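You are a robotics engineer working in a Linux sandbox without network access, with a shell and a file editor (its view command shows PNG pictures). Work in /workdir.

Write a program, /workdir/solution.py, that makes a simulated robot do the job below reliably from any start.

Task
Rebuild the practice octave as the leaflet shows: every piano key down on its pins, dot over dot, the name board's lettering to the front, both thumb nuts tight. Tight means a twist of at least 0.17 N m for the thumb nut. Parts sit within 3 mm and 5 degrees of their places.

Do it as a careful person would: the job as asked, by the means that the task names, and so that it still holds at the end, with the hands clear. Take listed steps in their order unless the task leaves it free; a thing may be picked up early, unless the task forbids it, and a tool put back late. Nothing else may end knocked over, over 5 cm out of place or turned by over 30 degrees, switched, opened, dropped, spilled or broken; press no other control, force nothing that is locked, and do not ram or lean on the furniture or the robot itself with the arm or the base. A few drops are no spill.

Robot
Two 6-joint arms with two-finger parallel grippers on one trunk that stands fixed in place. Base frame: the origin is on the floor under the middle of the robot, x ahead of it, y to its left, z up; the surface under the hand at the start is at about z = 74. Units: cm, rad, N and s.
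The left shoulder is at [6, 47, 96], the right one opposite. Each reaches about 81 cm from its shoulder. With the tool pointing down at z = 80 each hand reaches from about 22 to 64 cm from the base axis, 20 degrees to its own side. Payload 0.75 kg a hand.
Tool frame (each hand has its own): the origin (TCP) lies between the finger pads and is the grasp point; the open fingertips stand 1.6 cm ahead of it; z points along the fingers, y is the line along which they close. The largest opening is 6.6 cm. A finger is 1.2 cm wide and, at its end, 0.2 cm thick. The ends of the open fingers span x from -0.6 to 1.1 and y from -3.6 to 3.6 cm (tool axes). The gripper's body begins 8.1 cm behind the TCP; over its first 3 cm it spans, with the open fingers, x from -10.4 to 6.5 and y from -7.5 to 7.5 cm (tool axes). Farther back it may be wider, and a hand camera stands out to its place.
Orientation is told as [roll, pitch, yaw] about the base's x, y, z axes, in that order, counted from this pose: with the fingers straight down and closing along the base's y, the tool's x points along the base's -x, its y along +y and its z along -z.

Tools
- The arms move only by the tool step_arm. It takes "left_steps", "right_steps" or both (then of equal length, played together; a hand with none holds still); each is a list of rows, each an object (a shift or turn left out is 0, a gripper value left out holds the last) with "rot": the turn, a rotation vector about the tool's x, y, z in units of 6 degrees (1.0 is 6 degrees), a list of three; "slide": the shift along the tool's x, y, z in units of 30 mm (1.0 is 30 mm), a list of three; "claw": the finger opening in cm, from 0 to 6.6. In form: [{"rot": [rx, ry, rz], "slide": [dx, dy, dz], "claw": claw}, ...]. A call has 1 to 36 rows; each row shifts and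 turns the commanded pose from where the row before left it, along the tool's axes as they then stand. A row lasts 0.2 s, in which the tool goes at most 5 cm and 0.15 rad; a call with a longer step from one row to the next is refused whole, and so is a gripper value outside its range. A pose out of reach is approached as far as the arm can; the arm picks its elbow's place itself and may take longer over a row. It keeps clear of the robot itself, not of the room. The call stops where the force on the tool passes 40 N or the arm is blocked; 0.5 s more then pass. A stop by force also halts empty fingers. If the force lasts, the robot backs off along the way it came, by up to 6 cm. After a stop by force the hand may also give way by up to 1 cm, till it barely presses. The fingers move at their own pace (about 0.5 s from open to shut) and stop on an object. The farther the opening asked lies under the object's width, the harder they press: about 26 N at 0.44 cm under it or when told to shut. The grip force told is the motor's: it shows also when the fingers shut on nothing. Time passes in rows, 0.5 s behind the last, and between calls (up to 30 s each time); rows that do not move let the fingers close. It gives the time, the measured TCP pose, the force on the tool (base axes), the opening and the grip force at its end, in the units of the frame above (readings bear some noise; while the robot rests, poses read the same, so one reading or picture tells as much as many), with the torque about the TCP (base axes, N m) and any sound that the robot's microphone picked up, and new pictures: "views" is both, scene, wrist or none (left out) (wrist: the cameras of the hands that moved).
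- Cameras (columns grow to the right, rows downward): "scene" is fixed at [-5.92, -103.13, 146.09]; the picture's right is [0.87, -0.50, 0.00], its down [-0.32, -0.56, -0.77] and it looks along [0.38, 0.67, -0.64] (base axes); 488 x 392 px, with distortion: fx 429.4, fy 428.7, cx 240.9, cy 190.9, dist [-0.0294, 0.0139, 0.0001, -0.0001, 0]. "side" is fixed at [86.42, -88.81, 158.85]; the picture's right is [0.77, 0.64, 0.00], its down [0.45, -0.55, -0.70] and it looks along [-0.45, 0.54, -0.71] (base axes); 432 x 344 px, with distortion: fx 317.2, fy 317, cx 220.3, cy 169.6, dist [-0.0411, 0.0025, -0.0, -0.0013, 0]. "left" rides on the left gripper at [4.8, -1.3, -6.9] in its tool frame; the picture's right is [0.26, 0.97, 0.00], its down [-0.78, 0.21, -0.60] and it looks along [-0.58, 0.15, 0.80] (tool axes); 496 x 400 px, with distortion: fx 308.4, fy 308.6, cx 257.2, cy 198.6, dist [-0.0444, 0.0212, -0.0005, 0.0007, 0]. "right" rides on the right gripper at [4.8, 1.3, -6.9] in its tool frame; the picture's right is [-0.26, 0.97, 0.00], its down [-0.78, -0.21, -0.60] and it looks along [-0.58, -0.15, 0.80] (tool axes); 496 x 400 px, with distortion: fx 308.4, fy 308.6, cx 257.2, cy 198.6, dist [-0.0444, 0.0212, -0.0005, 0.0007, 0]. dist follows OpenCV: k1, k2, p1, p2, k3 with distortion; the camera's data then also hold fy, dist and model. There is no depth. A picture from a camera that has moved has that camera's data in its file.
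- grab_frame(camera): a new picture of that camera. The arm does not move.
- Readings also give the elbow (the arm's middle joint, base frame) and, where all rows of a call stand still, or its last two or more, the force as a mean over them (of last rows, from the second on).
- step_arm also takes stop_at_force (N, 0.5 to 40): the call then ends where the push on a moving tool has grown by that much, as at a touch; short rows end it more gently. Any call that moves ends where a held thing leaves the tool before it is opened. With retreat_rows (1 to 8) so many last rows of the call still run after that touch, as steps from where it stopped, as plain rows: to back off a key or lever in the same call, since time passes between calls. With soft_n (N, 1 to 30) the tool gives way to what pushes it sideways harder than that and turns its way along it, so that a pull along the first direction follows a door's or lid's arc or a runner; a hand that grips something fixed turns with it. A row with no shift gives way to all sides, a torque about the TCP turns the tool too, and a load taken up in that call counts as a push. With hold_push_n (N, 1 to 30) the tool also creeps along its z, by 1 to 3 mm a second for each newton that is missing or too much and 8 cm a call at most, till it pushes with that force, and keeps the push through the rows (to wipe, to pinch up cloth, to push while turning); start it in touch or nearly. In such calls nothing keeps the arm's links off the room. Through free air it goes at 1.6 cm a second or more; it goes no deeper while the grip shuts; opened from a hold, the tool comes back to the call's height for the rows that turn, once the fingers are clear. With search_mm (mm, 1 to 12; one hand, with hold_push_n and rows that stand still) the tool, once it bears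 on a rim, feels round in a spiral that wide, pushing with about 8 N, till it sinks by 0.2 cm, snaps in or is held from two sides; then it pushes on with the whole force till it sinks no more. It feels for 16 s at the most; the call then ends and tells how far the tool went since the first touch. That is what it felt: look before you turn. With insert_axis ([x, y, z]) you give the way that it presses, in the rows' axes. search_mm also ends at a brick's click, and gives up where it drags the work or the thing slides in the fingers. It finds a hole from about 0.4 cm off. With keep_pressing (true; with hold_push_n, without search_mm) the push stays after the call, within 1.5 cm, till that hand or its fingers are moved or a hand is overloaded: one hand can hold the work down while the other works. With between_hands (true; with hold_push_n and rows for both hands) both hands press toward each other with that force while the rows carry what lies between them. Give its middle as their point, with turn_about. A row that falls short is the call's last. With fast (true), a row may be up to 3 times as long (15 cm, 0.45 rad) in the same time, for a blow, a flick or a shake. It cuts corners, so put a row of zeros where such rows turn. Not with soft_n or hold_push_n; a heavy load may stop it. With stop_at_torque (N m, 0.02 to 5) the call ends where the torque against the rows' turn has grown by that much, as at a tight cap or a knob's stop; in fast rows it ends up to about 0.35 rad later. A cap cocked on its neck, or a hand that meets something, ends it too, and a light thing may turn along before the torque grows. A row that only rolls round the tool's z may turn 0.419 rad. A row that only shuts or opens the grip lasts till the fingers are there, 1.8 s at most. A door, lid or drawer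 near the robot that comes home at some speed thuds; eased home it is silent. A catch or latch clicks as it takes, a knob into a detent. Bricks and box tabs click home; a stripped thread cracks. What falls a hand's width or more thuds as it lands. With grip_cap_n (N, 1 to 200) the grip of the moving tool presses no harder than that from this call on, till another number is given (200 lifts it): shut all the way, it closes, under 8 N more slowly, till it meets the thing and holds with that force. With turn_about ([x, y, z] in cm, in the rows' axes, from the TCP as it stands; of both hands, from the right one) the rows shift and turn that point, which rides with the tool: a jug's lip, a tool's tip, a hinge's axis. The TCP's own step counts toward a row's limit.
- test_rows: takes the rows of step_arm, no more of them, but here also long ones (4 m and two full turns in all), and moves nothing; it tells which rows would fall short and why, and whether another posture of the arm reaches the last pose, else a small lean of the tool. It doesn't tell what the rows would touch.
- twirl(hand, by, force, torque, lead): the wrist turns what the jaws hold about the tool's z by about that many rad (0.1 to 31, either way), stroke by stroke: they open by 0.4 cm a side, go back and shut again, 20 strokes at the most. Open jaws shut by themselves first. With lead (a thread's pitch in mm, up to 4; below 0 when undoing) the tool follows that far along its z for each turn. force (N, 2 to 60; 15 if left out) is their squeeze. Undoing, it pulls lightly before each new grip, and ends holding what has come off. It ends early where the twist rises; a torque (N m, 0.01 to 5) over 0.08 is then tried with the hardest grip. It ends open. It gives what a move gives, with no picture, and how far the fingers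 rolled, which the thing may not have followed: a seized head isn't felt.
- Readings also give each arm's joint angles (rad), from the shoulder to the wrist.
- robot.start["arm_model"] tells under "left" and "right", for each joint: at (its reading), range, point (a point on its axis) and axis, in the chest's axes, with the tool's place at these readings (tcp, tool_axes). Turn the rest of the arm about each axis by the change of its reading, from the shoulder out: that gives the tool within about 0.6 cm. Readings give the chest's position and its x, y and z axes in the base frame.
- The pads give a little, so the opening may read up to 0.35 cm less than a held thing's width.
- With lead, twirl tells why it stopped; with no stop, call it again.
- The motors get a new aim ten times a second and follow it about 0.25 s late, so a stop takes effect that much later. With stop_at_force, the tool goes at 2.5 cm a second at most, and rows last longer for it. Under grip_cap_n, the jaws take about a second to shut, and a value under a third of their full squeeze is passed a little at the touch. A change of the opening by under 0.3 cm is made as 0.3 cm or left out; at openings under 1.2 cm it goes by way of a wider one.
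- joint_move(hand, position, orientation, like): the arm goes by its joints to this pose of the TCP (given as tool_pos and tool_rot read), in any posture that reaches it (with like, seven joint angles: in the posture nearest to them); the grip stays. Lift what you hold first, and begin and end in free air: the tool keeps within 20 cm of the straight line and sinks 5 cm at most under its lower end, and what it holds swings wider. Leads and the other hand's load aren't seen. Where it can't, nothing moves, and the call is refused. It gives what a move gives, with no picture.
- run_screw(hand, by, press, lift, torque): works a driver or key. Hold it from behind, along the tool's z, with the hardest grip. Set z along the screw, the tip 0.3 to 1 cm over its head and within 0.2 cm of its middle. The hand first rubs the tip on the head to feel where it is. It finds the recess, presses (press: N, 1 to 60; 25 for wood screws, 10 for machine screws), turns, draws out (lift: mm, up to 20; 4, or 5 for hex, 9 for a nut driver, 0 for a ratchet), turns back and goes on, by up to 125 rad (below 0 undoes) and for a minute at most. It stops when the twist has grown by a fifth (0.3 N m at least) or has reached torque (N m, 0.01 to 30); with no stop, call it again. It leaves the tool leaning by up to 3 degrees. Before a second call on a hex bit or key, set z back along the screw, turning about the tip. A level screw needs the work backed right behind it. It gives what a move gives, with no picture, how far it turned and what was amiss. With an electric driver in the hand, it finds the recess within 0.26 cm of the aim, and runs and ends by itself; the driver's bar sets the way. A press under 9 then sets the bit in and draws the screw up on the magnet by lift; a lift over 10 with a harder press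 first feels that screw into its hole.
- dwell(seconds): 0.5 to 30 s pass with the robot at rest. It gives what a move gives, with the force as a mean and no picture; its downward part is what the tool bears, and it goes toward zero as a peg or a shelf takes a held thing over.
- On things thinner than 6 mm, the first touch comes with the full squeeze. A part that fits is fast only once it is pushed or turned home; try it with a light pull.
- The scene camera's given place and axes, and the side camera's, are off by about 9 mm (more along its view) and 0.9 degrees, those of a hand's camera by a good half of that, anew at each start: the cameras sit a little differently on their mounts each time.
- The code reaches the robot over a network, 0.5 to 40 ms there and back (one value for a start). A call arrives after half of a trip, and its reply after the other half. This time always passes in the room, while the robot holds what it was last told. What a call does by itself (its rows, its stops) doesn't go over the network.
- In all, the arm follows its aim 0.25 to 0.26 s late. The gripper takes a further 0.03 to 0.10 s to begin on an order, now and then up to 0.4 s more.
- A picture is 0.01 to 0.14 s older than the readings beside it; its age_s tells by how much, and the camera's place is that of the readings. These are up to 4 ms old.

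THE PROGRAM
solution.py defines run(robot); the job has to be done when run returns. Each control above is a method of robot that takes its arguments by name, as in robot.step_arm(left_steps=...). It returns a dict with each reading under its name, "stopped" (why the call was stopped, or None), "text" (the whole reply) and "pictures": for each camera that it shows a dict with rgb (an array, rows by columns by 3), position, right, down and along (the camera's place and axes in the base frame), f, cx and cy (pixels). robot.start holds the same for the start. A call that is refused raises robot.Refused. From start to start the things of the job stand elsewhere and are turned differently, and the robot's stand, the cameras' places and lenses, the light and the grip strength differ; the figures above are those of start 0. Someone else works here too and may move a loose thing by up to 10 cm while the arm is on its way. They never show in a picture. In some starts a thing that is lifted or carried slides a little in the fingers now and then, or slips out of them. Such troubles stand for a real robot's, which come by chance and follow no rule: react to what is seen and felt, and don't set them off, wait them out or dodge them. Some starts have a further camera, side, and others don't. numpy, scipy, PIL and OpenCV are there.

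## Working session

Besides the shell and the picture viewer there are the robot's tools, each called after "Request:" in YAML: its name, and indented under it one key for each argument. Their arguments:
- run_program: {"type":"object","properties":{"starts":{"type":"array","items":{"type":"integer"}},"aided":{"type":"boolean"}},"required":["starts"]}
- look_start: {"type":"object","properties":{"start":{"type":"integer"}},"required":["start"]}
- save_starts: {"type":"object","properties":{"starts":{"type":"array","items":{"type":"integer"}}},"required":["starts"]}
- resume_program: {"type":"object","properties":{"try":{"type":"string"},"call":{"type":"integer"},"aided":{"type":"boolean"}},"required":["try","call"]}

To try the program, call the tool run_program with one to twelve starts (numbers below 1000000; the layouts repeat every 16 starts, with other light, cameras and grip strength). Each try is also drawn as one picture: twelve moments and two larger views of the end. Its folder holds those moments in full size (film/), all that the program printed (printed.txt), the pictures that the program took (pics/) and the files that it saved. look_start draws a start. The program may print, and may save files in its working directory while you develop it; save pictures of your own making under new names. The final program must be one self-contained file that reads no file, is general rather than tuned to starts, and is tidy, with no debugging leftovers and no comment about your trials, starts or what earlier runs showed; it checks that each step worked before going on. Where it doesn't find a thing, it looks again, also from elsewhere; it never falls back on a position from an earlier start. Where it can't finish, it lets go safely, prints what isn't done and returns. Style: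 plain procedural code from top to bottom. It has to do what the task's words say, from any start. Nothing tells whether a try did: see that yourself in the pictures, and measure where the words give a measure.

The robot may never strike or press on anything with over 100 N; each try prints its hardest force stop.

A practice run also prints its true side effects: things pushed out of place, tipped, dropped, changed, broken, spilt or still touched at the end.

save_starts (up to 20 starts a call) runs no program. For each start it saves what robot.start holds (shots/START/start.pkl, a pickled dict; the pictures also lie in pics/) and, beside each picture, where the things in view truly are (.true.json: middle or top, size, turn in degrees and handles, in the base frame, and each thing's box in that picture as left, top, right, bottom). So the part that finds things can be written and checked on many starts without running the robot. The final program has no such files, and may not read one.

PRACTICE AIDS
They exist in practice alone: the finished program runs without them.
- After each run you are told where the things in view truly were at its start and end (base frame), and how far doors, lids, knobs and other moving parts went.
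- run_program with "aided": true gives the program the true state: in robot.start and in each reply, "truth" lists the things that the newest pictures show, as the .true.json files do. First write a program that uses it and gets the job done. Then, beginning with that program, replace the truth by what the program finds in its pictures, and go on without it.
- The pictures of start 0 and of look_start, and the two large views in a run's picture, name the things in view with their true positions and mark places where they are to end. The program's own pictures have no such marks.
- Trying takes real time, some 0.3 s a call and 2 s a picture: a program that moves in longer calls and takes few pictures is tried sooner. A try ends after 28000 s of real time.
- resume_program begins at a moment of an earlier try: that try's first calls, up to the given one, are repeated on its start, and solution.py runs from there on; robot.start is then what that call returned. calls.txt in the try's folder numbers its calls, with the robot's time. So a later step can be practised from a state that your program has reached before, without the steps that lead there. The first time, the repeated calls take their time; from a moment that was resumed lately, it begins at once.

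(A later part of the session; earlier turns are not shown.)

```bash
cd /workdir; cat src/e_fit.py src/f_find.py src/g_survey.py
```

```text
# ---------------------------------------------------------------- fitting cameras and things to pictures

WIDE = ((40, 18), (28, 12), (18, 7), (10, 4), (6, 2), (4, 1))  # pixels: how far to seek edges, and how sure they are
MEDIUM, FINE = WIDE[2:], WIDE[4:]
OFFSET_SPREAD = np.array([0.025, 0.012, 0.012, 0.05, 0.02, 0.03])
CAMERA_SPREAD = np.array([0.15, 0.15, 0.15, 0.004, 0.004, 0.004])


def lying(a, shift, yaw):
    """The spread of the pose a where it can only slide and turn on a level top."""
    upward = np.arange(3) == np.abs(a[2, :3]).argmax()
    return np.r_[np.where(upward, 1e-3, shift), np.where(upward, yaw, 1e-4)]


def take_shot(bench, arm):
    """The picture of this hand's camera in the last reply."""
    other = other_arm(bench, arm)
    return Record(picture=bench.reply["pictures"][arm.side], arm=arm, joints=arm.joints, opening=arm.opening,
                  fingers=finger_mask(arm.opening), other=(other.opening, other.pose), slack=np.zeros(6))


def camera_pose(shot):
    return tool_poses(shot.arm, shot.joints[None] + shot.arm.offsets)[0] @ shot.arm.mount @ twist(shot.slack)


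def masks_in(shot):
    """The fingers of both hands, as shapes and poses in the camera's frame."""
    opening, a = shot.other
    return [(shot.fingers, inverse(shot.arm.mount)), (finger_mask(round(opening, 1)), inverse(camera_pose(shot)) @ a)]


def camera_jacobian(shot):
    """The camera's twist per unit of each joint's offset."""
    poses = tool_poses(shot.arm, shot.joints + shot.arm.offsets + 1e-4 * np.eye(7, 6, -1)) @ shot.arm.mount
    return np.array([untwist(inverse(poses[0]) @ a) for a in poses[1:]]).T / 1e-4


def in_view(form, a):
    corners = apply(a, list(itertools.product(*zip(form.low, form.high))))
    walls = np.array([[1, 0, 0.9], [-1, 0, 0.9], [0, 1, 0.72], [0, -1, 0.72]])
    return (corners @ walls.T > 0).any(0).all()


def bodies_in(shot, things):
    """Those of the things that may show in a shot, and their shapes and poses in the camera's frame."""
    view = inverse(camera_pose(shot))
    placed = {thing: inverse(shot.arm.mount) @ thing.grip if thing.holder is shot.arm else view @ thing.pose
              for thing in things if thing.pose is not None}
    shown = [thing for thing, a in placed.items() if in_view(thing.form, a)]
    return shown, [(thing.form, placed[thing]) for thing in shown]


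def refine(shots, things, spreads, schedule, arms=(), slack=CAMERA_SPREAD):
    """Shifts the cameras, the things named in spreads and the arms' joint offsets till the edges match.

    Gives for each thing the number of its clear edge points, and the share of them that were found,
    lengthwise or crosswise, whichever is less. Fitted parts go and count with the frame.
    """
    unknowns = [*arms, *shots, *spreads]
    columns = {unknown: np.arange(6) + 6 * n for n, unknown in enumerate(unknowns)}
    firmness = np.concatenate([OFFSET_SPREAD] * len(arms) + [slack] * len(shots) + list(spreads.values())) ** -2.0
    strayed = np.concatenate([arm.offsets for arm in arms] + [shot.slack for shot in shots] + [np.zeros(6)] * len(spreads))
    leaders = {thing: thing.base if thing.base in things and thing not in spreads else thing for thing in things}
    for reach, blur in schedule:
        terms = []
        for shot in shots:
            shown, bodies = bodies_in(shot, things)
            if not shown:
                continue
            seen = find_edges(shot.picture, bodies, range(len(bodies)), reach, camera_pose(shot)[2, :3], masks=masks_in(shot))
            focal = shot.picture["f"]
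            standing = np.array([thing.holder is not shot.arm for thing in shown])[seen.body, None]
            blocks = {shot: -edge_jacobian(seen.points, seen.across, focal, np.eye(4)) * standing}
            if shot.arm in arms:
                blocks[shot.arm] = blocks[shot] @ camera_jacobian(shot)
            for n, thing in enumerate(shown):
                if thing in spreads:
                    moved = np.array([leaders[other] is thing for other in shown])[seen.body, None]
                    blocks[thing] = edge_jacobian(seen.points, seen.across, focal, bodies[n][1]) * moved
            terms.append((seen, shown, bodies, np.hstack(list(blocks.values())), np.concatenate([columns[k] for k in blocks])))
        step = np.zeros(len(firmness))
        for spread in np.geomspace(blur, blur / 2, 5):
            normal, pull = np.diag(firmness), -firmness * (strayed + step)
            for seen, shown, bodies, jacobian, where in terms:
                miss, seen.found = assign(seen, jacobian @ step[where], spread)
                weighted = jacobian.T * seen.found / (4 * spread ** 2 + 1)
                normal[np.ix_(where, where)] += weighted @ jacobian
                pull[where] += weighted @ miss
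            step += np.linalg.solve(normal, pull)
        strayed += step
        for arm in arms:
            arm.offsets = strayed[columns[arm]]
        for shot in shots:
            shot.slack = strayed[columns[shot]]
        for thing in spreads:
            thing.pose = thing.pose @ twist(step[columns[thing]])
            if thing.holder:
                thing.grip = thing.grip @ twist(step[columns[thing]])
        for thing, leader in leaders.items():
            if leader is not thing:
                thing.pose = leader.pose @ thing.place
    matches = {thing: Record(found=np.zeros(3), sought=np.zeros(3)) for thing in things}
    for seen, shown, bodies, jacobian, where in terms:
        for n, thing in enumerate(shown):
            own = np.array([thing in (other, leaders[other]) for other in shown])[seen.body] & seen.clear & seen.inside
            ways = edge_jacobian(seen.points[own], seen.across[own], 1, bodies[n][1])[:, :3] ** 2
            ways /= ways.sum(1, keepdims=True)
            matches[thing].found += seen.found[own] @ ways
            matches[thing].sought += ways.sum(0)
    for match in matches.values():
        match.share, match.count = (match.found / (match.sought + 1))[:2].min(), match.sought.sum()
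        match.overall = match.found.sum() / (match.count + 8)
        match.good = match.overall > 0.18 and ((match.found + 1) / (match.sought + 3))[:2].min() > 0.2
    return matches


def mount_in(shot):
    """Where the hand's camera sits on the tool, from the fingers' edges in one of its pictures."""
    picture, fingers = shot.picture, shape(finger_solids(shot.opening))
    axes = Rotation.from_matrix(np.array([picture["right"], picture["down"], picture["along"]]).T).as_matrix()
    told = mount = inverse(tool_poses(shot.arm, shot.joints[None])[0]) @ pose(picture["position"], axes)
    firmness = np.diag(0.5 / np.repeat([0.4, 0.01], 3) ** 2)
    for reach, blur in ((45, 20), *WIDE[1:]):
        seen = find_edges(picture, [(fingers, inverse(mount))], [0], reach, axes[2], 4.0)
        useful = seen.outline & seen.inside & (apply(mount, seen.points)[:, 2] > -3.6)
        jacobian = -edge_jacobian(seen.points, seen.across, picture["f"], np.eye(4))
        strayed, step = untwist(inverse(told) @ mount), np.zeros(6)
        for spread in np.geomspace(blur, blur / 2, 8):
            miss, found = assign(seen, jacobian @ step, spread)
            weighted = jacobian.T * found * useful / (4 * max(spread, 0.7) ** 2)
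            step += np.linalg.solve(weighted @ jacobian + firmness, weighted @ miss - firmness @ (strayed + step))
        mount = mount @ twist(step)
    return untwist(mount)


# ---------------------------------------------------------------- finding things on maps seen from above

CELL = 0.3
MAP_XS, MAP_YS = np.arange(-12, 110, CELL), np.arange(-108, 84, CELL)
WORKTOP = ((10, 86), (-84, 60))
TINT_AXES = np.array([[1, 1, 1], [1, -1, 0], [1, 1, -2]], np.float32) / np.array([[3], [1], [2]], np.float32)
TINT_SPREADS = {"table": (0.2, 0.04, 0.03), "white": (0.13, 0.04, 0.06), "black": (0.2, 0.035, 0.035),
                "mahogany": (0.2, 0.08, 0.06), "felt": (0.2, 0.05, 0.04), "wood": (0.14, 0.035, 0.05),
                "board": (0.17, 0.035, 0.05), "brass": (0.2, 0.04, 0.07)}


def open_pixels(shot):
    """Where a picture is not hidden by the fingers."""
    clear = np.ones(shot.picture["rgb"].shape[:2], np.float32)
    for corners in apply(inverse(shot.arm.mount), shot.fingers.corners):
        flat = corners[:, :2] / np.maximum(corners[:, 2:], 0.3)
        outline = flat * shot.picture["f"] + (shot.picture["cx"], shot.picture["cy"])
        cv2.fillConvexPoly(clear, cv2.convexHull(outline.astype(np.int32)), 0)
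    return cv2.erode(clear, np.ones((11, 11)))


def raw_tints(shot):
    """Brightness and two hues of each pixel."""
    return np.log(cv2.GaussianBlur(shot.picture["rgb"].astype(np.float32), (0, 0), 0.7) + 15) @ TINT_AXES.T


def commonest_hue(shots):
    hues = np.concatenate([raw_tints(shot)[open_pixels(shot) > 0][::7, 1:] for shot in shots])
    counts, first, second = np.histogram2d(*hues.T, 100, ((-0.8, 0.2), (-0.4, 0.6)))
    i, j = np.unravel_index(cv2.GaussianBlur(counts, (0, 0), 3).argmax(), counts.shape)
    return np.array([first[i], second[j]]) + 0.005


def tints(shot):
    """The picture's tints, evened out by those of the table in it."""
    tint, table = raw_tints(shot), TINT_AXES @ LOG_PAINTS[PAINT["table"]]
    levels = tint[(np.abs(tint[..., 1:] - shot.arm.table_hue).max(2) < 0.06) & (open_pixels(shot) > 0), 0]
    return (tint + table - np.r_[np.median(levels) if len(levels) > 500 else table[0], shot.arm.table_hue]).astype(np.float32)


def likeness(tint, paint):
    miss = (tint - TINT_AXES @ LOG_PAINTS[PAINT[paint]]) / TINT_SPREADS.get(paint, (0.2, 0.12, 0.14))
    return (1 / (1 + np.exp(np.minimum(0.5 * (miss ** 2).sum(-1), 30) - 3.5))).astype(np.float32)


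def make_maps(shots, layers):
    """For each (height, paint): how much each cell at that height looks like the paint.

    A cell counts as table if any shot shows the table through it.
    """
    total = np.zeros((len(layers), len(MAP_XS), len(MAP_YS)), np.float32)
    weight = total.copy()
    for shot in shots:
        tint, clear, camera = tints(shot), open_pixels(shot), camera_pose(shot)
        alike = {paint: likeness(tint, paint) for paint in {paint for height, paint in layers}}
        near = tuple(slice(*np.searchsorted(axis, (middle - 45, middle + 45))) for axis, middle in zip((MAP_XS, MAP_YS), camera[:2, 3]))
        xs, ys = np.meshgrid(MAP_XS[near[0]], MAP_YS[near[1]], indexing="ij")
        for level in {height for height, paint in layers}:
            points = apply(inverse(camera), np.dstack([xs, ys, np.full(xs.shape, level)]))
            pixels = to_pixels(shot.picture, points[..., :2] / np.maximum(points[..., 2:], 0.1))
            seen = cv2.remap(clear, *pixels, cv2.INTER_NEAREST)
            steep = seen * ((camera[2, 3] - level) / np.linalg.norm(points, axis=2)) ** 4
            for n, (height, paint) in enumerate(layers):
                if height == level:
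                    value = cv2.remap(alike[paint], *pixels, cv2.INTER_LINEAR)
                    if paint == "table":
                        total[n][near] = np.maximum(total[n][near], value * seen)
                        weight[n][near] = np.maximum(weight[n][near], seen)
                    else:
                        total[n][near] += value * steep
                        weight[n][near] += steep
    return (total + 0.004) / (weight + 0.01)


def stencil(form, rest):
    """Points on and around the top of a shape that lies in the pose rest: places, layers on the maps and weights."""
    corners = apply(rest, form.corners.reshape(-1, 3))
    spans = [np.linspace(low + 0.3, high - 0.3, min(int((high - low) / 1.2), 9) * 2 + 3)
             for low, high in zip(corners.min(0)[:2], corners.max(0)[:2])]
    points = np.array(list(itertools.product(*(np.r_[span[0] - 0.9, span, span[-1] + 0.9] for span in spans))))
    met = cast([(form, pose((0, 0, 9000), DOWN) @ rest)], points * [-1, 1] / (9000 - corners[:, 2].max()))
    inside = met.body == 0
    distance = np.linalg.norm(points[:, None] - points[inside], axis=2)
    heights = np.round((9000 - met.depth[inside][distance.argmin(1)] - 0.2) / 0.6) * 0.6 + 0.2
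    around = ~inside & (distance.min(1) > 0.8)
    kept = inside | around
    layers = [(round(height, 1), list(PAINTS)[paint]) for height, paint in zip(heights[kept], met.paint[kept])]
    weights = np.where(inside, 0.65 / inside.sum(), 0.35 / around.sum())
    return Record(points=points[kept], layers=layers, weights=weights[kept].astype(np.float32), rest=rest)


def search(shots, stencils, area, yaws, count):
    """For each stencil the best places in the area, as (score, pose)."""
    layers = sorted({layer for item in stencils for layer in item.layers})
    maps = make_maps(shots, layers)
    within = np.outer(*((axis > low) & (axis < high) for axis, (low, high) in zip((MAP_XS, MAP_YS), area)))
    results = []
    for item in stencils:
        numbers = np.array([layers.index(layer) for layer in item.layers])
        central = numbers[np.linalg.norm(item.points, axis=1) < 1.3]
        seeds = np.flatnonzero(within & (maps[[n for n in central if layers[n][1] != "table"]].max(0) > 0.41))
        scores = np.zeros((len(yaws), len(seeds)), np.float32)
        for n, yaw in enumerate(yaws):
            rows, columns = np.round(item.points @ turn(Z * yaw)[:2, :2].T / CELL).astype(int).T
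            for jump, weight in zip(numbers * within.size + rows * len(MAP_YS) + columns, item.weights):
                scores[n] += weight * maps.ravel()[seeds + jump]
        places = np.c_[MAP_XS[seeds // len(MAP_YS)], MAP_YS[seeds % len(MAP_YS)]]
        best, found = scores.max(0), []
        while len(found) < count and best.any():
            n = best.argmax()
            a = flat_pose(*places[n], 0, yaws[scores[:, n].argmax()])
            found.append((float(best[n]), a @ item.rest))
            best[(np.abs((places - places[n]) @ a[:2, :2]) < item.points.max(0) * [0.8, 1]).all(1)] = 0
        results.append(found)
    return results


# ---------------------------------------------------------------- the first look round

def find_frame(bench, arm, shots, area):
    """Finds the frame in one arm's shots and with it that arm's joint offsets; gives its pose, or None."""
    frame, pattern = bench.frame, stencil(bench.frame.form, pose(Z * TABLE))
    hits = [(*hit, shot) for shot in shots for hit in search([shot], [pattern], area, np.arange(-0.4, 0.41, 0.04), 1)[0]]
    hits.sort(key=lambda hit: -hit[0])
    for score, frame.pose, first in hits[:4]:
        arm.offsets = np.zeros(6)
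        for shot in shots:
            shot.slack = np.zeros(6)
        for chosen in ([first], [hit[2] for hit in hits[:3]], shots):
            match = refine(chosen, [frame], {frame: lying(frame.pose, 10, 0.3)}, WIDE, [arm])[frame]
            if match.share < 0.35:
                break
        else:
            return frame.pose
    return None


def join_arms(bench, seen):
    """Turns each arm about its shoulder till both see the frame in one place."""
    swings = [np.r_[np.cross(Z, a[:3, 3] - arm.shoulder)[:2], 25] for arm, a in zip(bench.arms, seen)]
    apart = gap(*seen)[[0, 1, 5]] * [1, 1, 25]
    angles = np.linalg.lstsq(np.c_[swings[0], -swings[1]], apart, rcond=None)[0]
    for arm, angle in zip(bench.arms, angles):
        arm.offsets = arm.offsets + angle * np.eye(6)[0]
    first = bench.arms[0]
    bench.frame.pose = pose(first.shoulder, turn(Z * angles[0])) @ pose(-first.shoulder) @ seen[0]


def footprint(form, a, margin=0.0):
    return cv2.convexHull(np.float32([corner[:2] + margin * np.array(side) for corner in apply(a, form.corners.reshape(-1, 3))
                                      for side in ((1, 0), (0, 1), (-1, 0), (0, -1))]))


def top_of(thing):
    return apply(thing.pose, thing.form.corners)[..., 2].max()


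def taken(bench, part, a):
    """Whether a good share of the room that the part would fill in the pose a belongs to another thing."""
    own = footprint(part.form, a)
    return any(cv2.intersectConvexConvex(own, footprint(thing.form, thing.pose))[0] > 0.3 * cv2.contourArea(own)
               and top_of(thing) > a[2, 3] + 0.5 for thing in bench.things
               if thing.pose is not None and thing not in (part, bench.platform))


def sample_tints(shots, things, part, points, normal):
    """Tints of points on one face of a part (NaN where hidden), from the shot that shows them best, and how well."""
    best, found = 0, None
    for shot in shots:
        shown, bodies = bodies_in(shot, things)
        if part in shown:
            a = bodies[shown.index(part)][1]
            places = apply(a, points)
            flat = places[:, :2] / np.maximum(places[:, 2:], 0.1)
            clear = cast(bodies + masks_in(shot), flat).depth > places[:, 2] - 0.3
            clear &= colours_at(shot.picture, flat[None])[1][0]
            middle = places.mean(0)
            size = -(a[:3, :3] @ normal) @ middle / norm(middle) ** 2 * clear.mean() ** 2
            if size > best and clear.mean() > 0.6:
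                best, found = size, cv2.remap(tints(shot), *to_pixels(shot.picture, flat[None]), cv2.INTER_LINEAR)[0]
                found[~clear] = np.nan
    return best, found


def dot_name(shots, things, key):
    """Which white key this is, by the colour of its dot; None where the dot does not show."""
    ring = [(-11.17 + 0.55 * np.cos(angle), 0.55 * np.sin(angle), 1.8) for angle in np.arange(18) * np.pi / 9]
    beside = [(x, y, 1.8) for x in (-10.0, -9.7) for y in np.linspace(-0.75, 0.75, 6)]
    size, found = sample_tints(shots, things, key, ring + beside, Z)
    if size < 0.01:
        return None
    dot = found[:18] - np.nanmedian(found[18:], axis=0)
    dot = np.nanmedian(dot[np.argsort(-np.abs(dot).sum(1))[:12]], axis=0)
    known = (LOG_PAINTS[[PAINT[colour] for colour in WHITE_KEYS]] - LOG_PAINTS[PAINT["white"]]) @ TINT_AXES.T
    misses = [min(norm((dot - share * tint) * [0.4, 1, 1]) for share in (0.55, 0.7, 0.85, 1, 1.15)) for tint in known]
    return list(WHITE_KEYS)[np.argmin(misses)] + " key" if min(misses) < 0.2 else None


def lettered_side(shots, things, board):
    """On which side of its y axis the name board has its gold lettering: 1, -1, or None where neither side shows."""
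    sides = []
    for side in (1, -1):
        points = [(x, side * 0.51, z) for x in np.linspace(-4.5, 4.5, 70) for z in np.linspace(1.2, 2.7, 10)]
        size, found = sample_tints(shots, things, board, points, Y * side)
        if size > 0.006:
            low, high = np.nanpercentile(found[:, 2], (20, 92))
            sides.append((size, side if high - low > 0.1 else -side))
    return max(sides)[1] if sides else None


def best_shots(shots, point, count):
    """The shots that have the point nearest and well in view."""
    places = [apply(inverse(camera_pose(shot)), point) for shot in shots]
    costs = [norm(p) + 100 * (np.abs(p[:2]) > p[2] * np.array([0.7, 0.55])).any() for p in places]
    return [shots[n] for n in np.argsort(costs)[:count]]


def try_place(bench, shots, part, a):
    """Fits a part to the shots near the pose a; gives the share of its edges that were found."""
    part.pose = a
    chosen = [Record(**vars(shot)) for shot in best_shots(shots, a[:3, 3], 3)]
    return refine(chosen, [part, *near(bench, part, 3)], {part: lying(a, 1.0, 0.08)}, WIDE[3:])[part].share


def settle(bench, shots, part, a):
    """The same, with tries farther along the part where the first does not convince, and a cheek block both ways round."""
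    best = (-1, a)
    for along in (0, 1.6, -1.6, 3.2, -3.2):
        for yaw in (0, np.pi) if part.kind == "cheek" else (0,):
            share = try_place(bench, shots, part, nudged(a @ pose(X * along), np.r_[0, 0, 0, Z * yaw]))
            best = max(best, (share, part.pose), key=lambda item: item[0])
        if best[0] > 0.42 or part.kind == "nut":
            break
    share, part.pose = best
    return share


def near(bench, part, distance):
    outline = footprint(part.form, part.pose, distance)
    return [thing for thing in bench.things if thing is not part and thing.pose is not None
            and cv2.intersectConvexConvex(outline, footprint(thing.form, thing.pose))[0] > 0]


def locate(bench, shots, area, rests):
    """Seeks the parts whose place is not known; rests(part) gives the ways in which one may lie."""
    kinds = {part.kind: Record(**vars(part)) for part in bench.parts if part.pose is None}
    patterns = [(part, stencil(part.form, rest)) for part in kinds.values() for rest in rests(part)]
    results = search(shots, [item for part, item in patterns], area, np.arange(0, 2 * np.pi, 0.04), 14)
    hits = [(*hit, model) for (model, item), found in zip(patterns, results) for hit in found if hit[0] > 0.5]
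    hits.sort(key=lambda hit: -hit[0])
    for score, a, model in hits + [hit for hit in hits if hit[2].kind == "white"][:8]:
        kin = ("white", "wide") if model.kind in ("white", "wide") else (model.kind,)
        wanted = [part for part in bench.parts if part.pose is None and part.kind in kin]
        if not wanted or taken(bench, model, a):
            continue
        part = wanted[0]
        if len(kin) > 1:
            probe = Record(**vars(model))
            share = settle(bench, shots, probe, a)
            name = dot_name(shots, [probe, *near(bench, probe, 10)], probe)
            named = [key for key in wanted if key.name == name or (name is None and len(wanted) == 1)]
            if not named:
                for key in wanted:
                    key.last_seen = probe.pose if key.last_seen is None and name is None and share > 0.25 else key.last_seen
                continue
            part = named[0]
            a = probe.pose @ pose(Y * (model.tail - part.tail))
        if settle(bench, shots, part, a) < 0.25 or taken(bench, part, part.pose):
            part.pose = None
        elif part.kind == "name":
            side = lettered_side(shots, [part, *near(bench, part, 10)], part)
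            if side is None:
                lose(part)
            elif side < 0:
                part.pose = part.pose @ flat_pose(0, 0, 0, np.pi)
```

```bash
cd /workdir; cat src/h_room.py src/i_start.py
```

```text
# ---------------------------------------------------------------- room for the hands

LEAFLET_LEAN = 0.25


def lattice(first, second, counts):
    """Points that fill the solid between two rectangles, each given as (xs, ys, z)."""
    u, v, w = (share.ravel() for share in np.meshgrid(*(np.linspace(0, 1, count) for count in counts)))
    ends = [np.c_[xs[0] + u * (xs[1] - xs[0]), ys[0] + v * (ys[1] - ys[0]), np.full(len(u), z)] for xs, ys, z in (first, second)]
    return ends[0] + w[:, None] * (ends[1] - ends[0])


def block(xs, ys, zs, counts):
    return lattice((xs, ys, zs[0]), (xs, ys, zs[1]), counts)


FINGER_POINTS = np.vstack([lattice(((-0.2, 0.8), (0, 0.16), 1.63), ((-1.35, 1.43), (0.32, 1.6), -1.55), (5, 2, 8)),
                           lattice(((-1.5, 1.5), (0.36, 1.8), -2.0), ((-2.5, 2.1), (0.6, 3.0), -4.4), (5, 3, 4)),
                           block((-3.2, 3.25), (0.55, 3.1), (-5.2, -7.5), (5, 2, 2))])
BODY_POINTS = np.vstack([block((-2.5, 2.5), (-7.5, 7.5), (-8, -11), (3, 9, 2)), block((-10.4, -4), (-2.2, 2.2), (-8, -12), (4, 3, 2)),
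                         block((3, 6.5), (-2.6, 2.6), (-6, -9), (3, 3, 2)), block((-3, 3), (-3, 3), (-13, -22), (2, 2, 4))])
HAND_BALLS = np.array([(0, 0, -0.5, 2.5), (0, 3.5, -5, 3.5), (0, -3.5, -5, 3.5), (0, 5, -9.5, 3.2), (0, -5, -9.5, 3.2),
                       (-7.5, 0, -10, 3.6), (4, 0, -7.5, 3.2), (0, 0, -11, 4.5), (0, 0, -16, 4.5)])


def hand_points(opening):
    finger = FINGER_POINTS + Y * opening / 2
    return np.vstack([finger, finger * [1, -1, 1], BODY_POINTS])


def part_points(part):
    low, high = part.form.low, part.form.high
    return block((low[0], high[0]), (low[1], high[1]), (0, high[2]), (int(high[0] - low[0]) + 1, 2, 2))


def clearance(bench, points, ignored=()):
    """About how far the points are from the nearest thing; below zero inside one."""
    least = 3.0
    for thing in bench.things:
        if thing.pose is not None and thing not in ignored:
            own = apply(inverse(thing.pose), points)
            own = own[((own > thing.form.low - least) & (own < thing.form.high + least)).all(1)]
            if len(own):
                corners = thing.form.corners
                close = ((corners.max(1) > own.min(0) - least) & (corners.min(1) < own.max(0) + least)).all(1)
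                planes = thing.form.planes[close]
                least = (planes[..., :3] @ own.T + planes[..., 3:]).max(1).min(initial=least)
    rows = (points[:, 0] - LEAFLET_LEAN * (points[:, 2] - TABLE) - MAP_XS[0]) / CELL
    columns = (points[:, 1] - MAP_YS[0]) / CELL
    cells = np.clip(np.c_[rows, columns].astype(int), 0, np.array(bench.backdrop.shape) - 1)
    return min(least, bench.backdrop[cells[:, 0], cells[:, 1]].min() - 0.5)


def find_backdrop(shots):
    """Distance of each map cell from the large things that stand behind the parts, such as the leaflet."""
    hidden = (make_maps(shots, [(TABLE, "table")])[0] < 0.45) & (MAP_XS > 57)[:, None]
    large = cv2.morphologyEx(hidden.astype(np.uint8), cv2.MORPH_OPEN, np.ones((35, 35)))
    return cv2.distanceTransform(1 - large, cv2.DIST_L2, 5) * CELL


def arm_balls(arm, a):
    """Middles and radii of balls that together hold the arm when its tool has the pose a."""
    q = joints_for(arm, a)[0]
    elbow = arm.shoulder + UPPER_ARM * turn(Z * q[0]) @ turn(Y * (q[1] + ELBOW_LEAN)) @ Z
    forearm = np.linspace(elbow, apply(a, -Z * HAND), 7)
    return np.vstack([apply(a, HAND_BALLS[:, :3]), forearm]), np.r_[HAND_BALLS[:, 3], [4.5] * 7]


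def arm_gap(bench, arm, poses):
    """How near the arm comes to the other one in these poses."""
    other = other_arm(bench, arm)
    fixed, radii = arm_balls(other, other.pose)
    return min((np.linalg.norm(arm_balls(arm, a)[0][:, None] - fixed, axis=2) - radii - radii[:, None]).min() for a in poses)


def path_clearance(bench, arm, poses, opening):
    """The least room that the hand and what it holds have in these poses."""
    points = hand_points(opening)
    if arm.held:
        points = np.vstack([points, apply(arm.held.grip, part_points(arm.held))])
    return min(arm_gap(bench, arm, poses) - 1.5, *(clearance(bench, apply(a, points), [arm.held]) for a in poses))


def drawn_in(arm, a, spare=0.4):
    """The pose, moved toward the shoulder as far as the reach requires."""
    wrist = wrists(arm, a[None])[0]
    level = np.sqrt(max((REACH - spare) ** 2 - wrist[2] ** 2, 1))
    return shifted(a, -wrist * [1, 1, 0] * max(1 - level / norm(wrist[:2]), 0))


def travel(bench, arm, target, claw=None):
    """Takes the hand to a pose above the work, on the lowest way that leaves it room."""
    arm.trim = np.eye(4)
    read_arms(bench, bench.reply)
    start, best = arm.pose, (-np.inf, None)
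    opening = arm.opening if claw is None else max(claw, arm.opening)
    wanted = min(1.2, 0.9 * path_clearance(bench, arm, [start, target], opening))
    hub = arm.shoulder + [28, -arm.sign * 18, 0]
    for height, by_hub in ((0, False), (84, False), (87, False), (90, False), (94, False), (92, True), (100, True)):
        ends = [drawn_in(arm, shifted(a, Z * max(height - a[2, 3], 0))) for a in (start, target)]
        middle = route(arm, ends)
        middle = [pose((*hub[:2], height), middle[len(middle) // 2][:3, :3])] * by_hub
        stations = [ends[0]] * int(height > start[2, 3]) + middle + [ends[1]] * int(height > target[2, 3]) + [target]
        path = route(arm, [start, *stations], 0.5)
        if spare_reach(arm, path).min() > -0.6:
            best = max(best, (path_clearance(bench, arm, path, opening), stations), key=lambda item: item[0])
            if best[0] >= wanted:
                break
    if best[0] < min(wanted, 0.2):
        raise Setback("no free way for the hand")
    if not move(bench, arm, *best[1], claw=claw):
        raise Setback("the hand met something on its way")


def make_way(bench, arm):
    """Parks the other arm at its own side."""
    other = other_arm(bench, arm)
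    rest = hand_pose((30, other.sign * 52, 99), -other.sign * 0.2)
    if norm(other.pose[:3, 3] - rest[:3, 3]) > 12:
        travel(bench, other, rest)


def snap(bench, arm):
    play(bench, arm, [{}], views="wrist")
    return take_shot(bench, arm)


def register(bench, shot, spreads, schedule=MEDIUM):
    """Fits the camera and the things named in spreads to the newest shot and trims the arm's pose by that."""
    shot.slack = np.zeros(6)
    untrimmed = camera_pose(shot)
    matches = refine([shot], bench.things, spreads, schedule)
    shot.arm.trim = camera_pose(shot) @ inverse(untrimmed)
    read_arms(bench, bench.reply)
    bench.shot = shot
    return matches


def look(bench, arm, spreads):
    return register(bench, snap(bench, arm), spreads)


def viewpoint(bench, arm, point, yaw, distance=22.0, slant=0.35):
    """A tool pose within reach from which the camera sees the point: as near as may be to this heading and slant."""
    sight = arm.mount[:3, :3] @ np.array([0, -0.17, 1]) / np.hypot(0.17, 1)
    choices = []
    for turned, tilt, farther in itertools.product((0, 0.4, -0.4, 0.8, -0.8, 1.3, -1.3), (0, 0.2, 0.4, 0.6), (0, 5, 10, 16)):
        a = hand_pose((0, 0, 0), yaw + turned, 0.45 - slant - tilt)
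        a[:3, 3] = point - a[:3, :3] @ (arm.mount[:3, 3] + sight * (distance + farther))
        choices.append((abs(turned) + 2 * tilt + farther / 12, a))
    for cost, a in sorted(choices, key=lambda choice: choice[0]):
        if spare_reach(arm, a)[0] > 0.5 and a[2, 3] > 82 and path_clearance(bench, arm, [a], 6.6) > 2:
            return a
    return None


def view(bench, arm, point, yaw, **wishes):
    """A list with one shot of the point, or with none where it cannot be seen."""
    a = viewpoint(bench, arm, point, yaw, **wishes)
    if a is None:
        return []
    make_way(bench, arm)
    travel(bench, arm, a, claw=None if arm.held else 6.6)
    return [snap(bench, arm)]


def heading(arm, point):
    return np.arctan2(point[1] - arm.shoulder[1], point[0] - arm.shoulder[0])


def nearest_arm(bench, point):
    return min(bench.arms, key=lambda arm: norm(point - arm.shoulder))


# ---------------------------------------------------------------- getting to know the bench

FIRST_VIEWS = {  # x, y, z, yaw and pitch of the tool
    "right": ((28, -60, 100, 0.26, 0.25), (48, -60, 99, 0.26, 0.15), (50, -42, 99, 0.26, 0.1), (28, -42, 100, 0.26, 0.25),
              (26, -26, 100, 0.26, 0.25), (46, -24, 98, 0.26, 0.05), (27, -9, 100, 0.26, 0.25)),
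    "left": ((28, 37, 100, -0.26, 0.25), (49, 34, 99, -0.26, 0.15), (46, 14, 98, -0.26, 0.05), (28, 21, 100, -0.26, 0.25),
             (27, 5, 100, -0.26, 0.25)),
}


def set_up(robot):
    bench = Record(robot=robot, arms=[make_arm(robot.start, side) for side in ("right", "left")], parts=make_parts(),
                   frame=make_part("frame", "fixed", frame_solids()), platform=make_platform(),
                   backdrop=np.full((len(MAP_XS), len(MAP_YS)), 99.0))
    bench.things = [bench.frame, bench.platform, *bench.parts]
    read_arms(bench, robot.start)
    return bench


def sweep(bench, arm, aside=0.0):
    """Shots of the arm's half of the table."""
    make_way(bench, arm)
    shots = []
    for x, y, z, yaw, pitch in FIRST_VIEWS[arm.side]:
        travel(bench, arm, drawn_in(arm, hand_pose((x, y + aside, z), yaw - aside / 20, pitch)), claw=6.6)
        shots.append(snap(bench, arm))
    return shots


def calibrate(bench):
    """Looks over the table with both hands, finds the frame and learns the errors of the joints and cameras."""
    shots, seen, area = [], [], ((14, 45), (-40, 12))
    for arm in bench.arms:
        own = sweep(bench, arm)
        arm.mount = twist(np.median([mount_in(shot) for shot in own], axis=0))
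        arm.table_hue = commonest_hue(own)
        shots += own
        if not seen:
            bench.frame.pose = find_frame(bench, arm, own[-3:], area)
        frame = seen[0] if seen else bench.frame.pose
        if frame is None:
            raise Setback("the frame is not in sight")
        area, middle = [(value - 7, value + 7) for value in frame[:2, 3]], apply(frame, (12, 0, BOARD))
        close = own[-1:]
        for turned, slant in ((0, 0.5), (-1.0, 0.3), (1.2, 0.2)):
            close += view(bench, arm, middle, heading(arm, middle) + turned, distance=27, slant=slant)
        shots += close[1:]
        seen.append(find_frame(bench, arm, close, area))
        if seen[-1] is None:
            raise Setback("the frame is not in sight")
    join_arms(bench, seen)
    refine(shots, [bench.frame, bench.platform], {bench.frame: lying(bench.frame.pose, 10, 0.3)}, MEDIUM, bench.arms)
    return shots


def upright(part):
    return [pose(Z * TABLE)]


def loose_parts(bench):
    return [part for part in bench.parts if part.pose is not None and part.base is None and part.holder is None]


def survey(bench):
    """Finds the frame and the parts; of parts that are alike, the leftmost is meant for the leftmost place."""
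    shots = calibrate(bench)
    locate(bench, shots, WORKTOP, upright)
    spreads = {thing: lying(thing.pose, 1, 0.1) for thing in [bench.frame, *loose_parts(bench)]}
    refine(shots, bench.things, spreads, FINE, bench.arms)
    bench.backdrop = find_backdrop(shots)
    for part in bench.parts:
        if part.pose is None:
            seek(bench, part)
    for kind in ("black", "cheek", "nut"):
        alike = [part for part in bench.parts if part.kind == kind]
        for part, a in zip(alike, sorted((part.pose for part in alike), key=lambda a: -a[1, 3])):
            part.pose = a


def views_round(bench, a, length):
    """Shots of the place where a thing of this half length was in the pose a, and of what lies round it."""
    shots, middle = [], np.r_[a[:2, 3], TABLE + 1]
    arm = nearest_arm(bench, middle)
    for ahead, aside in ((0, 0), (-1, 0), (0, 1), (1, 0), (0, -1)):
        shift = turn(Z * yaw_of(a)) @ (ahead * max(length, 7), aside * 8, 0)
        yaw = np.arctan2(shift[1], shift[0]) if ahead else heading(arm, middle)
        shots += view(bench, arm, middle + shift, yaw, distance=25, slant=0.45)
    return shots


def take_stock(bench, shots, area):
    """Forgets the loose parts that are no longer where they were, and seeks all that are missing."""
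    matches = refine(shots, bench.things, {part: lying(part.pose, 0.3, 0.02) for part in loose_parts(bench)}, MEDIUM)
    for part in loose_parts(bench):
        if matches[part].count > 60 and not matches[part].good:
            note("absent", part.name, matches[part].overall, matches[part].share, matches[part].count)
            lose(part)
    locate(bench, shots, area, upright)


def seek(bench, part):
    """Looks for a part round where it was last seen, and then over the whole table."""
    if part.last_seen is not None:
        area = [(value - 20, value + 20) for value in part.last_seen[:2, 3]]
        take_stock(bench, views_round(bench, part.last_seen, part.form.high[0]), area)
    for aside in (5, -5):
        if part.pose is None:
            take_stock(bench, [shot for arm in bench.arms for shot in sweep(bench, arm, aside)], WORKTOP)
    if part.pose is None:
        raise Setback(f"the {part.name} is not in sight")
    note("found", part.name, untwist(part.pose), None if part.last_seen is None else gap(part.last_seen, part.pose))
```

```bash
cd /workdir; cat src/j_hold.py
```

```text
# ---------------------------------------------------------------- taking, carrying and setting down

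TIP = 1.63  # of the fingers, ahead of the TCP
IN_HAND = np.array([0.25, 0.04, 0.15, 0.006, 0.025, 0.006])


def make_hold(part, side, along, yaw, pitch, roll):
    """tool is the tool's pose in the part's frame; at yaw 0 the hand's camera is on the side of the part's front.

    The hand comes from the part's top, turned by so many quarters about its length as side tells.
    """
    top = 1.8 if part.kind in KEYS else part.form.high[2]
    width, height = (top, part.width) if side % 2 else (part.width, top)
    lowest = 0.3 + (width / 2 + 0.45) * abs(np.sin(roll))
    level = max(height - part.depth - 1.5 * abs(roll), lowest) + 0.4 * abs(np.sin(pitch))
    middle = pose((along, part.tail, top / 2), turn(X * side * np.pi / 2) @ turn(Z * yaw))
    tool = middle @ hand_pose((0, 0, level - height / 2), 0, pitch, roll) @ pose((-0.3 * (part.kind != "nut"), 0, -TIP))
    suits = along in part.grips and not (side or roll or (part.kind in KEYS and yaw) or (part.kind == "nut" and pitch))
    return Record(tool=tool, middle=middle, width=width, depth=height - level, pitch=pitch, roll=roll, suits=suits,
                  cost=0.15 * abs(along - part.grips[0]) + 2 * abs(pitch) + 8 * abs(roll))


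@functools.lru_cache
def holds(part, side=0):
    """The ways to hold a part, the best first; some suit its fitting too."""
    yaws = np.arange(12) * np.pi / 6 if part.kind == "nut" else (0, np.pi)
    pitches = (0, -0.1, 0.15, -0.2, 0.3, -0.3, -0.45, 0.45, -0.6, -0.75, -0.9)
    rolls = (0,) if part.kind == "nut" else (0, 0.15, -0.15, 0.3, -0.3, 0.45, -0.45, 0.6, -0.6, 0.7, -0.7)
    found = (make_hold(part, side, *way) for way in itertools.product(part.grips + part.spare_grips, yaws, pitches, rolls))
    return sorted((hold for hold in found if hold.depth > 0.35 + hold.width / 2 * abs(np.sin(hold.roll))), key=lambda hold: hold.cost)


def has_room(bench, arm, part, a, hold, play_room, rise):
    """Whether the hand can come down on the part in the pose a and go up again; fitted keys give way to a finger."""
    tool = a @ hold.tool
    if spare_reach(arm, [tool, shifted(tool, Z * rise)]).min() < 0.15:
        return False
    points = apply(tool, hand_points(hold.width + play_room))
    if points[-len(BODY_POINTS):, 2].min() < TABLE + 1.2 or points[:, 2].min() < TABLE + 0.1:
        return False
    soft = [key for key in bench.parts if key.kind in KEYS and key.base and part.kind == "strip"]
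    return (clearance(bench, points, [part, *soft]) > 0.1 and clearance(bench, points[-len(BODY_POINTS):], [part]) > 0.9
            and clearance(bench, points - tool[:3, 2] * 2.5, [part]) > 0.1)


def fitting_ways(bench, part):
    """The arms and holds with which the part can be put in its place, the best first; place is on the frame."""
    places = [part.place @ flat_pose(0, 0, 0, yaw) for yaw in (0, np.pi)[:1 + (part.kind in ("strip", "rail"))]]
    lowest = Z * (part.drop + 0.35 * (part.kind == "strip"))
    for hold, arm, place in itertools.product(holds(part), bench.arms, places):
        if hold.suits and has_room(bench, arm, part, shifted(bench.frame.pose @ place, lowest), hold, 0.4, part.entry):
            yield Record(arm=arm, hold=hold, cost=hold.cost + abs(hold.pitch), place=place, relay=None)


def free_spots(bench, part):
    """Poses on the table and on the shelf where the part could be set down, and what each costs."""
    taken_cells = np.ones((len(MAP_XS), len(MAP_YS)), np.uint8)
    for thing in bench.things:
        if thing.pose is not None and thing is not part and thing.holder is None:
            cells = (footprint(thing.form, thing.pose)[:, 0] - (MAP_XS[0], MAP_YS[0])) / CELL
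            cv2.fillConvexPoly(taken_cells, cells[:, ::-1].astype(np.int32), 0)
    room = np.minimum(cv2.distanceTransform(taken_cells, cv2.DIST_L2, 5) * CELL, bench.backdrop)
    yaws = np.arange(12) * np.pi / 6
    spots = np.array([flat_pose(x, y, TABLE, yaw) for x in range(24, 54, 3) for y in range(-60, 42, 3) for yaw in yaws])
    spine = spots[:, None, :2, 3] + spots[:, None, :2, 0] * np.linspace(part.form.low[0], part.form.high[0], 11)[:, None]
    cells = ((spine - (MAP_XS[0], MAP_YS[0])) / CELL).astype(int)
    least = room[cells[..., 0], cells[..., 1]].min(1)
    shelf = [flat_pose(SHELF_EDGE - 5 - abs(np.cos(yaw)) * part.form.high[0], 0, SHELF, yaw) for yaw in yaws[[2, 3, 4, 8, 9, 10]]]
    shelf_cost = 0.3 if part.kind in KEYS else 4.0
    return np.vstack([spots[least > 3.5], shelf]), np.r_[1.2 / least[least > 3.5].clip(0, 8), [shelf_cost] * len(shelf)]


def relay_plan(bench, part, picks, fits):
    """The cheapest way to set the part down so that it can be taken anew for its fitting."""
    spots, costs = free_spots(bench, part)
    distances = [np.linalg.norm(spots[:, :2, 3] - a[:2, 3], axis=1) for a in (part.pose, bench.frame.pose @ part.place)]
    costs = costs + 0.005 * sum(distances) + 0.05 * (1 - spots[:, :2, 0] @ part.pose[:2, 0])
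    reached = {way: spare_reach(way.arm, shifted(spots @ way.hold.tool, Z * 3)) > 1.0 for way in picks + fits}
    options = [(pick.hold.cost + fit.cost + costs[n], n, pick, fit) for pick in picks for fit in fits
               for n in np.flatnonzero(reached[pick] & reached[fit])]
    tested = {}
    for cost, n, pick, fit in sorted(options, key=lambda option: option[0]):
        for way in (pick, fit):
            if (way, n) not in tested:
                tested[way, n] = has_room(bench, way.arm, part, spots[n], way.hold, 1.2, 3)
        if tested[pick, n] and tested[fit, n]:
            return Record(arm=pick.arm, hold=pick.hold, cost=cost + 1.0, place=None, relay=spots[n])
    return None


def make_plan(bench, part, relay_only=False):
    """The cheapest arm and hold to take the part with, and where to bring it: to its place or first to a relay."""
    ways, fits = holds(part), list(fitting_ways(bench, part))
    for play_room in (0.9, 0.45) if fits else ():
        def can_take(arm, hold):
            return has_room(bench, arm, part, part.pose, hold, play_room, 1)

        direct = next((fit for fit in fits if not relay_only and can_take(fit.arm, fit.hold)), None)
        if direct and direct.cost < 1.3:
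            return direct
        picks = []
        for arm, hold in itertools.product(bench.arms, ways):
            if sum(pick.arm is arm and pick.hold.pitch == hold.pitch for pick in picks) < 2 and can_take(arm, hold):
                picks.append(Record(arm=arm, hold=hold))
        plans = [plan for plan in (direct, relay_plan(bench, part, picks, fits[:10])) if plan]
        if plans:
            return min(plans, key=lambda plan: plan.cost)
    return None


def neighbours(bench, part):
    """Spreads for the loose parts round a part."""
    return {thing: lying(thing.pose, 0.15, 0.01) for thing in near(bench, part, 12) if thing in loose_parts(bench)}


def sight(bench, arm, part):
    """Makes sure that a loose part lies where it is thought to."""
    before = part.pose
    match = look(bench, arm, {**neighbours(bench, part), part: lying(part.pose, 0.4, 0.03)})[part]
    note("sight", part.name, arm.side, match.overall, match.share, match.count, gap(before, part.pose), bench.shot.slack)
    if not match.good:
        part.pose = before
        lose(part)
        raise Setback(f"the {part.name} is not where it was")


def close_on(bench, arm, part, hold, opening):
    """Goes down on the part from just above it and shuts the fingers."""
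    tool = part.pose @ hold.tool
    arrive(bench, arm, tool, 0.16, pace=0.3)
    set_fingers(bench, arm, 0)
    note("gripped", arm.opening, gap(tool, arm.pose))
    if not hold.width - 0.45 < arm.opening < hold.width + 0.3 + abs(hold.roll):
        set_fingers(bench, arm, opening)
        raise Setback(f"the grip missed the {part.name}")


def take(bench, arm, part, hold):
    """Looks at the part from close by, grips it and lifts it a little."""
    make_way(bench, arm)
    travel(bench, arm, drawn_in(arm, part.pose @ hold.tool @ pose(-Z * 7)), claw=6.6)
    sight(bench, arm, part)
    extras = [extra for extra in (2.4 * bool(hold.roll), 1.6, 1.2) if has_room(bench, arm, part, part.pose, hold, extra + 0.4, 0)]
    opening = hold.width + max([0.8, *extras])
    arrive(bench, arm, drawn_in(arm, part.pose @ hold.tool @ pose(-Z * (hold.depth + 0.9 + 2 * abs(hold.roll))), 0.1), 0.2, claw=opening)
    sight(bench, arm, part)
    close_on(bench, arm, part, hold, opening)
    grip = inverse(arm.pose) @ part.pose
    arm.held, part.holder, part.grip = part, arm, squared(grip, hold, 1.0)
    move(bench, arm, drawn_in(arm, shifted(arm.pose, Z * 1.5), 0.1), drawn_in(arm, shifted(arm.pose, Z * 5)), pace=0.5)
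    inspect(bench, arm, [squared(grip, hold, share) for share in (0.5, 0.0) if hold.roll])


def squared(grip, hold, share):
    """The pose of a part in the hand once the pads have turned its sides flat against them, or by a share of that."""
    across = (grip @ hold.middle)[:3, 1]
    axis = np.cross(across, Y * np.sign(across[1]))
    grip = pose(Z * TIP, turn(share * axis * np.arcsin(norm(axis)) / max(norm(axis), 1e-9))) @ pose(-Z * TIP) @ grip
    return shifted(grip, -Y * share * (grip @ hold.middle)[1, 3])


def inspect(bench, arm, guesses=()):
    """Measures how the part lies in the hand, starting from how it lay, from these guesses and, if need be, from others."""
    part, shot, tried = arm.held, snap(bench, arm), []
    before = part.grip
    slid = [pose((x, 0, 1), turn(Y * pitch)) @ pose(-Z) @ before for x in (0, 0.8, -0.8, 1.6, -1.6) for pitch in (0, 0.15, -0.15, 0.3, -0.3)]
    for group in ([before, *guesses], slid[1:]):
        for part.grip in group:
            match = register(bench, shot, {part: IN_HAND})[part]
            tried.append((match.overall * (1 if match.good else 0.5), part.grip))
        if max(score for score, grip in tried) > 0.2:
            break
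    if len(tried) > 1:
        note("GUESSES", np.array([score for score, grip in tried]))
        part.grip = max(tried, key=lambda item: item[0])[1]
    matches = register(bench, shot, {part: IN_HAND}, FINE)
    note("inspect", matches[part].overall, matches[part].share, matches[part].count, matches[bench.frame].overall, matches[bench.frame].count, untwist(inverse(before) @ part.grip), bench.shot.slack)
    return matches


def let_go(bench, arm, extra):
    part = arm.held
    arm.held = part.holder = None
    set_fingers(bench, arm, arm.opening + extra)


def set_down(bench, arm, spot):
    part = arm.held
    travel(bench, arm, shifted(spot, Z * 3) @ inverse(part.grip))
    inspect(bench, arm)
    arrive(bench, arm, shifted(spot, Z * 0.7) @ inverse(part.grip), 0.2)
    move(bench, arm, spot @ inverse(part.grip), pace=0.2, free=False)
    note("set down", gap(spot, part.pose), bearing(bench, arm))
    let_go(bench, arm, 1.2)
    part.pose = flat_pose(*part.pose[:2, 3], spot[2, 3], yaw_of(part.pose))
    move(bench, arm, drawn_in(arm, arm.pose @ pose(-Z * 5)), pace=0.6)


def put_aside(bench, arm):
    """Sets what the hand holds down on the nearest free spot."""
    part, hold = arm.held, Record(tool=inverse(arm.held.grip), width=arm.opening)
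    spots, costs = free_spots(bench, part)
    costs += 0.01 * np.linalg.norm(spots[:, :2, 3] - part.pose[:2, 3], axis=1) + 0.1 * (1 - spots[:, :2, 0] @ part.pose[:2, 0])
    spot = next((spot for spot in spots[np.argsort(costs)] if has_room(bench, arm, part, spot, hold, 1.2, 3)), None)
    if spot is None:
        raise Setback(f"there is no room for the {part.name}")
    set_down(bench, arm, spot)


def draw_near(bench, part):
    """Hooks the open fingers behind a flat part that lies too far off, and draws it toward the robot."""
    arm, middle = nearest_arm(bench, part.pose[:3, 3]), apply(part.pose, (part.form.low + part.form.high) / 2)
    yaw = yaw_of(part.pose) + np.pi / 2
    yaw += np.pi * (np.cos(yaw - heading(arm, middle)) < 0)
    away = turn(Z * yaw) @ X
    for lean in np.arange(0.1, 0.9, 0.1):
        hook = hand_pose(np.r_[middle[:2], TABLE + 0.6] + away * (1.9 + 1.8 * lean), yaw, -lean) @ pose((-0.3, 0, -TIP))
        if spare_reach(arm, [hook, shifted(hook, Z * 2.5)]).min() > 0.3:
            break
    pulls = [pull for pull in range(2, 14) if clearance(bench, apply(shifted(part.pose, -away * pull), part_points(part)), [part]) < 1.0]
    pull = min([14, *pulls]) - 1
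    note("draw near", part.name, arm.side, lean, pull, spare_reach(arm, hook), clearance(bench, apply(hook, hand_points(6.6))))
    if top_of(part) > TABLE + 1.6 or pull < 2 or spare_reach(arm, hook)[0] < 0 or clearance(bench, apply(hook, hand_points(6.6)), [part]) < 0.2:
        raise Setback(f"the hands cannot get at the {part.name}")
    make_way(bench, arm)
    travel(bench, arm, drawn_in(arm, shifted(hook, Z * 5 - away * 3)), claw=6.6)
    sight(bench, arm, part)
    arrive(bench, arm, shifted(hook, Z * 2.5), 0.3)
    arrive(bench, arm, hook, 0.2, pace=0.3)
    end = shifted(hook, -away * (pull + 0.8))
    move(bench, arm, end, pace=0.2, free=False)
    move(bench, arm, drawn_in(arm, shifted(end, away * 0.7), 0.1), drawn_in(arm, shifted(end, Z * 4 + away * 0.7)), pace=0.4)
    part.pose = shifted(part.pose, -away * pull)
    lose(part)


def frame_shift(bench):
    """The least shift of the frame with which the hands can get at all its places."""
    frame, home = bench.frame, bench.frame.pose
    for shift in sorted((np.array([x, y, 0.0]) for x in np.arange(-3, 3.1, 0.5) for y in range(-2, 3)), key=norm):
        suits = True
        for margin in (-0.3, 0.3):
            frame.pose = shifted(home, shift + X * margin * (1 + 1.5 * shift.any()))
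            suits = suits and all(next(fitting_ways(bench, part), None) for part in reversed(bench.parts))
        frame.pose = home
        if suits:
            return shift
    return np.zeros(3)


def clear_way(bench, shift):
    """Lays the parts elsewhere that the frame would run into."""
    frame, home = bench.frame, bench.frame.pose
    for part in loose_parts(bench):
        frame.pose = shifted(home, shift)
        plan = make_plan(bench, part, True) if part in near(bench, frame, 0.4) else None
        frame.pose = home
        if plan:
            take(bench, plan.arm, part, plan.hold)
            set_down(bench, plan.arm, plan.relay)


def shift_frame(bench, shift):
    """Takes the frame by its back rail and draws it along the table."""
    frame, home = bench.frame, bench.frame.pose
    handle = make_part("frame", "handle", bar_solids(8, 2.3, 1.03, "board"))
    handle.pose = home @ flat_pose(24.4, 0, BOARD, np.pi / 2)
    ways = ((arm, hold) for hold in holds(handle) for arm in bench.arms if not hold.roll
            and all(has_room(bench, arm, handle, handle.pose, hold, 1.5, 3) and spare_reach(arm, shifted(handle.pose, step) @ hold.tool)[0] > 0.5 for step in (0, shift)))
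    arm, hold = next(ways, (None, None))
    note("frame shift", shift, arm and arm.side, arm and hold.pitch)
    if arm is None:
        raise Setback("the hands cannot get at the frame")
    make_way(bench, arm)
    travel(bench, arm, drawn_in(arm, handle.pose @ hold.tool @ pose(-Z * 3)), claw=4.0)
    look(bench, arm, {})
    close_on(bench, arm, handle, hold, 4.0)
    gripped = arm.pose
    move(bench, arm, shifted(gripped, shift * (1 + 0.3 / norm(shift))), pace=0.1, free=False)
    note("dragged", gap(gripped, arm.pose), bench.reply[arm.side + "_contact_force"])
    frame.pose = shifted(home, (arm.pose[:3, 3] - gripped[:3, 3]) * [1, 1, 0])
    set_fingers(bench, arm, 4.0)
    move(bench, arm, drawn_in(arm, arm.pose @ pose(-Z * 5)), pace=0.6)
    middle = apply(frame.pose, (12, 0, BOARD))
    shots = [shot for turned in (0, -0.8) for shot in view(bench, arm, middle, heading(arm, middle) + turned, distance=25)]
    match = refine(shots, bench.things, {frame: lying(frame.pose, 1, 0.05)}, WIDE)[frame]
    note("frame", match.overall, gap(home, frame.pose))
```

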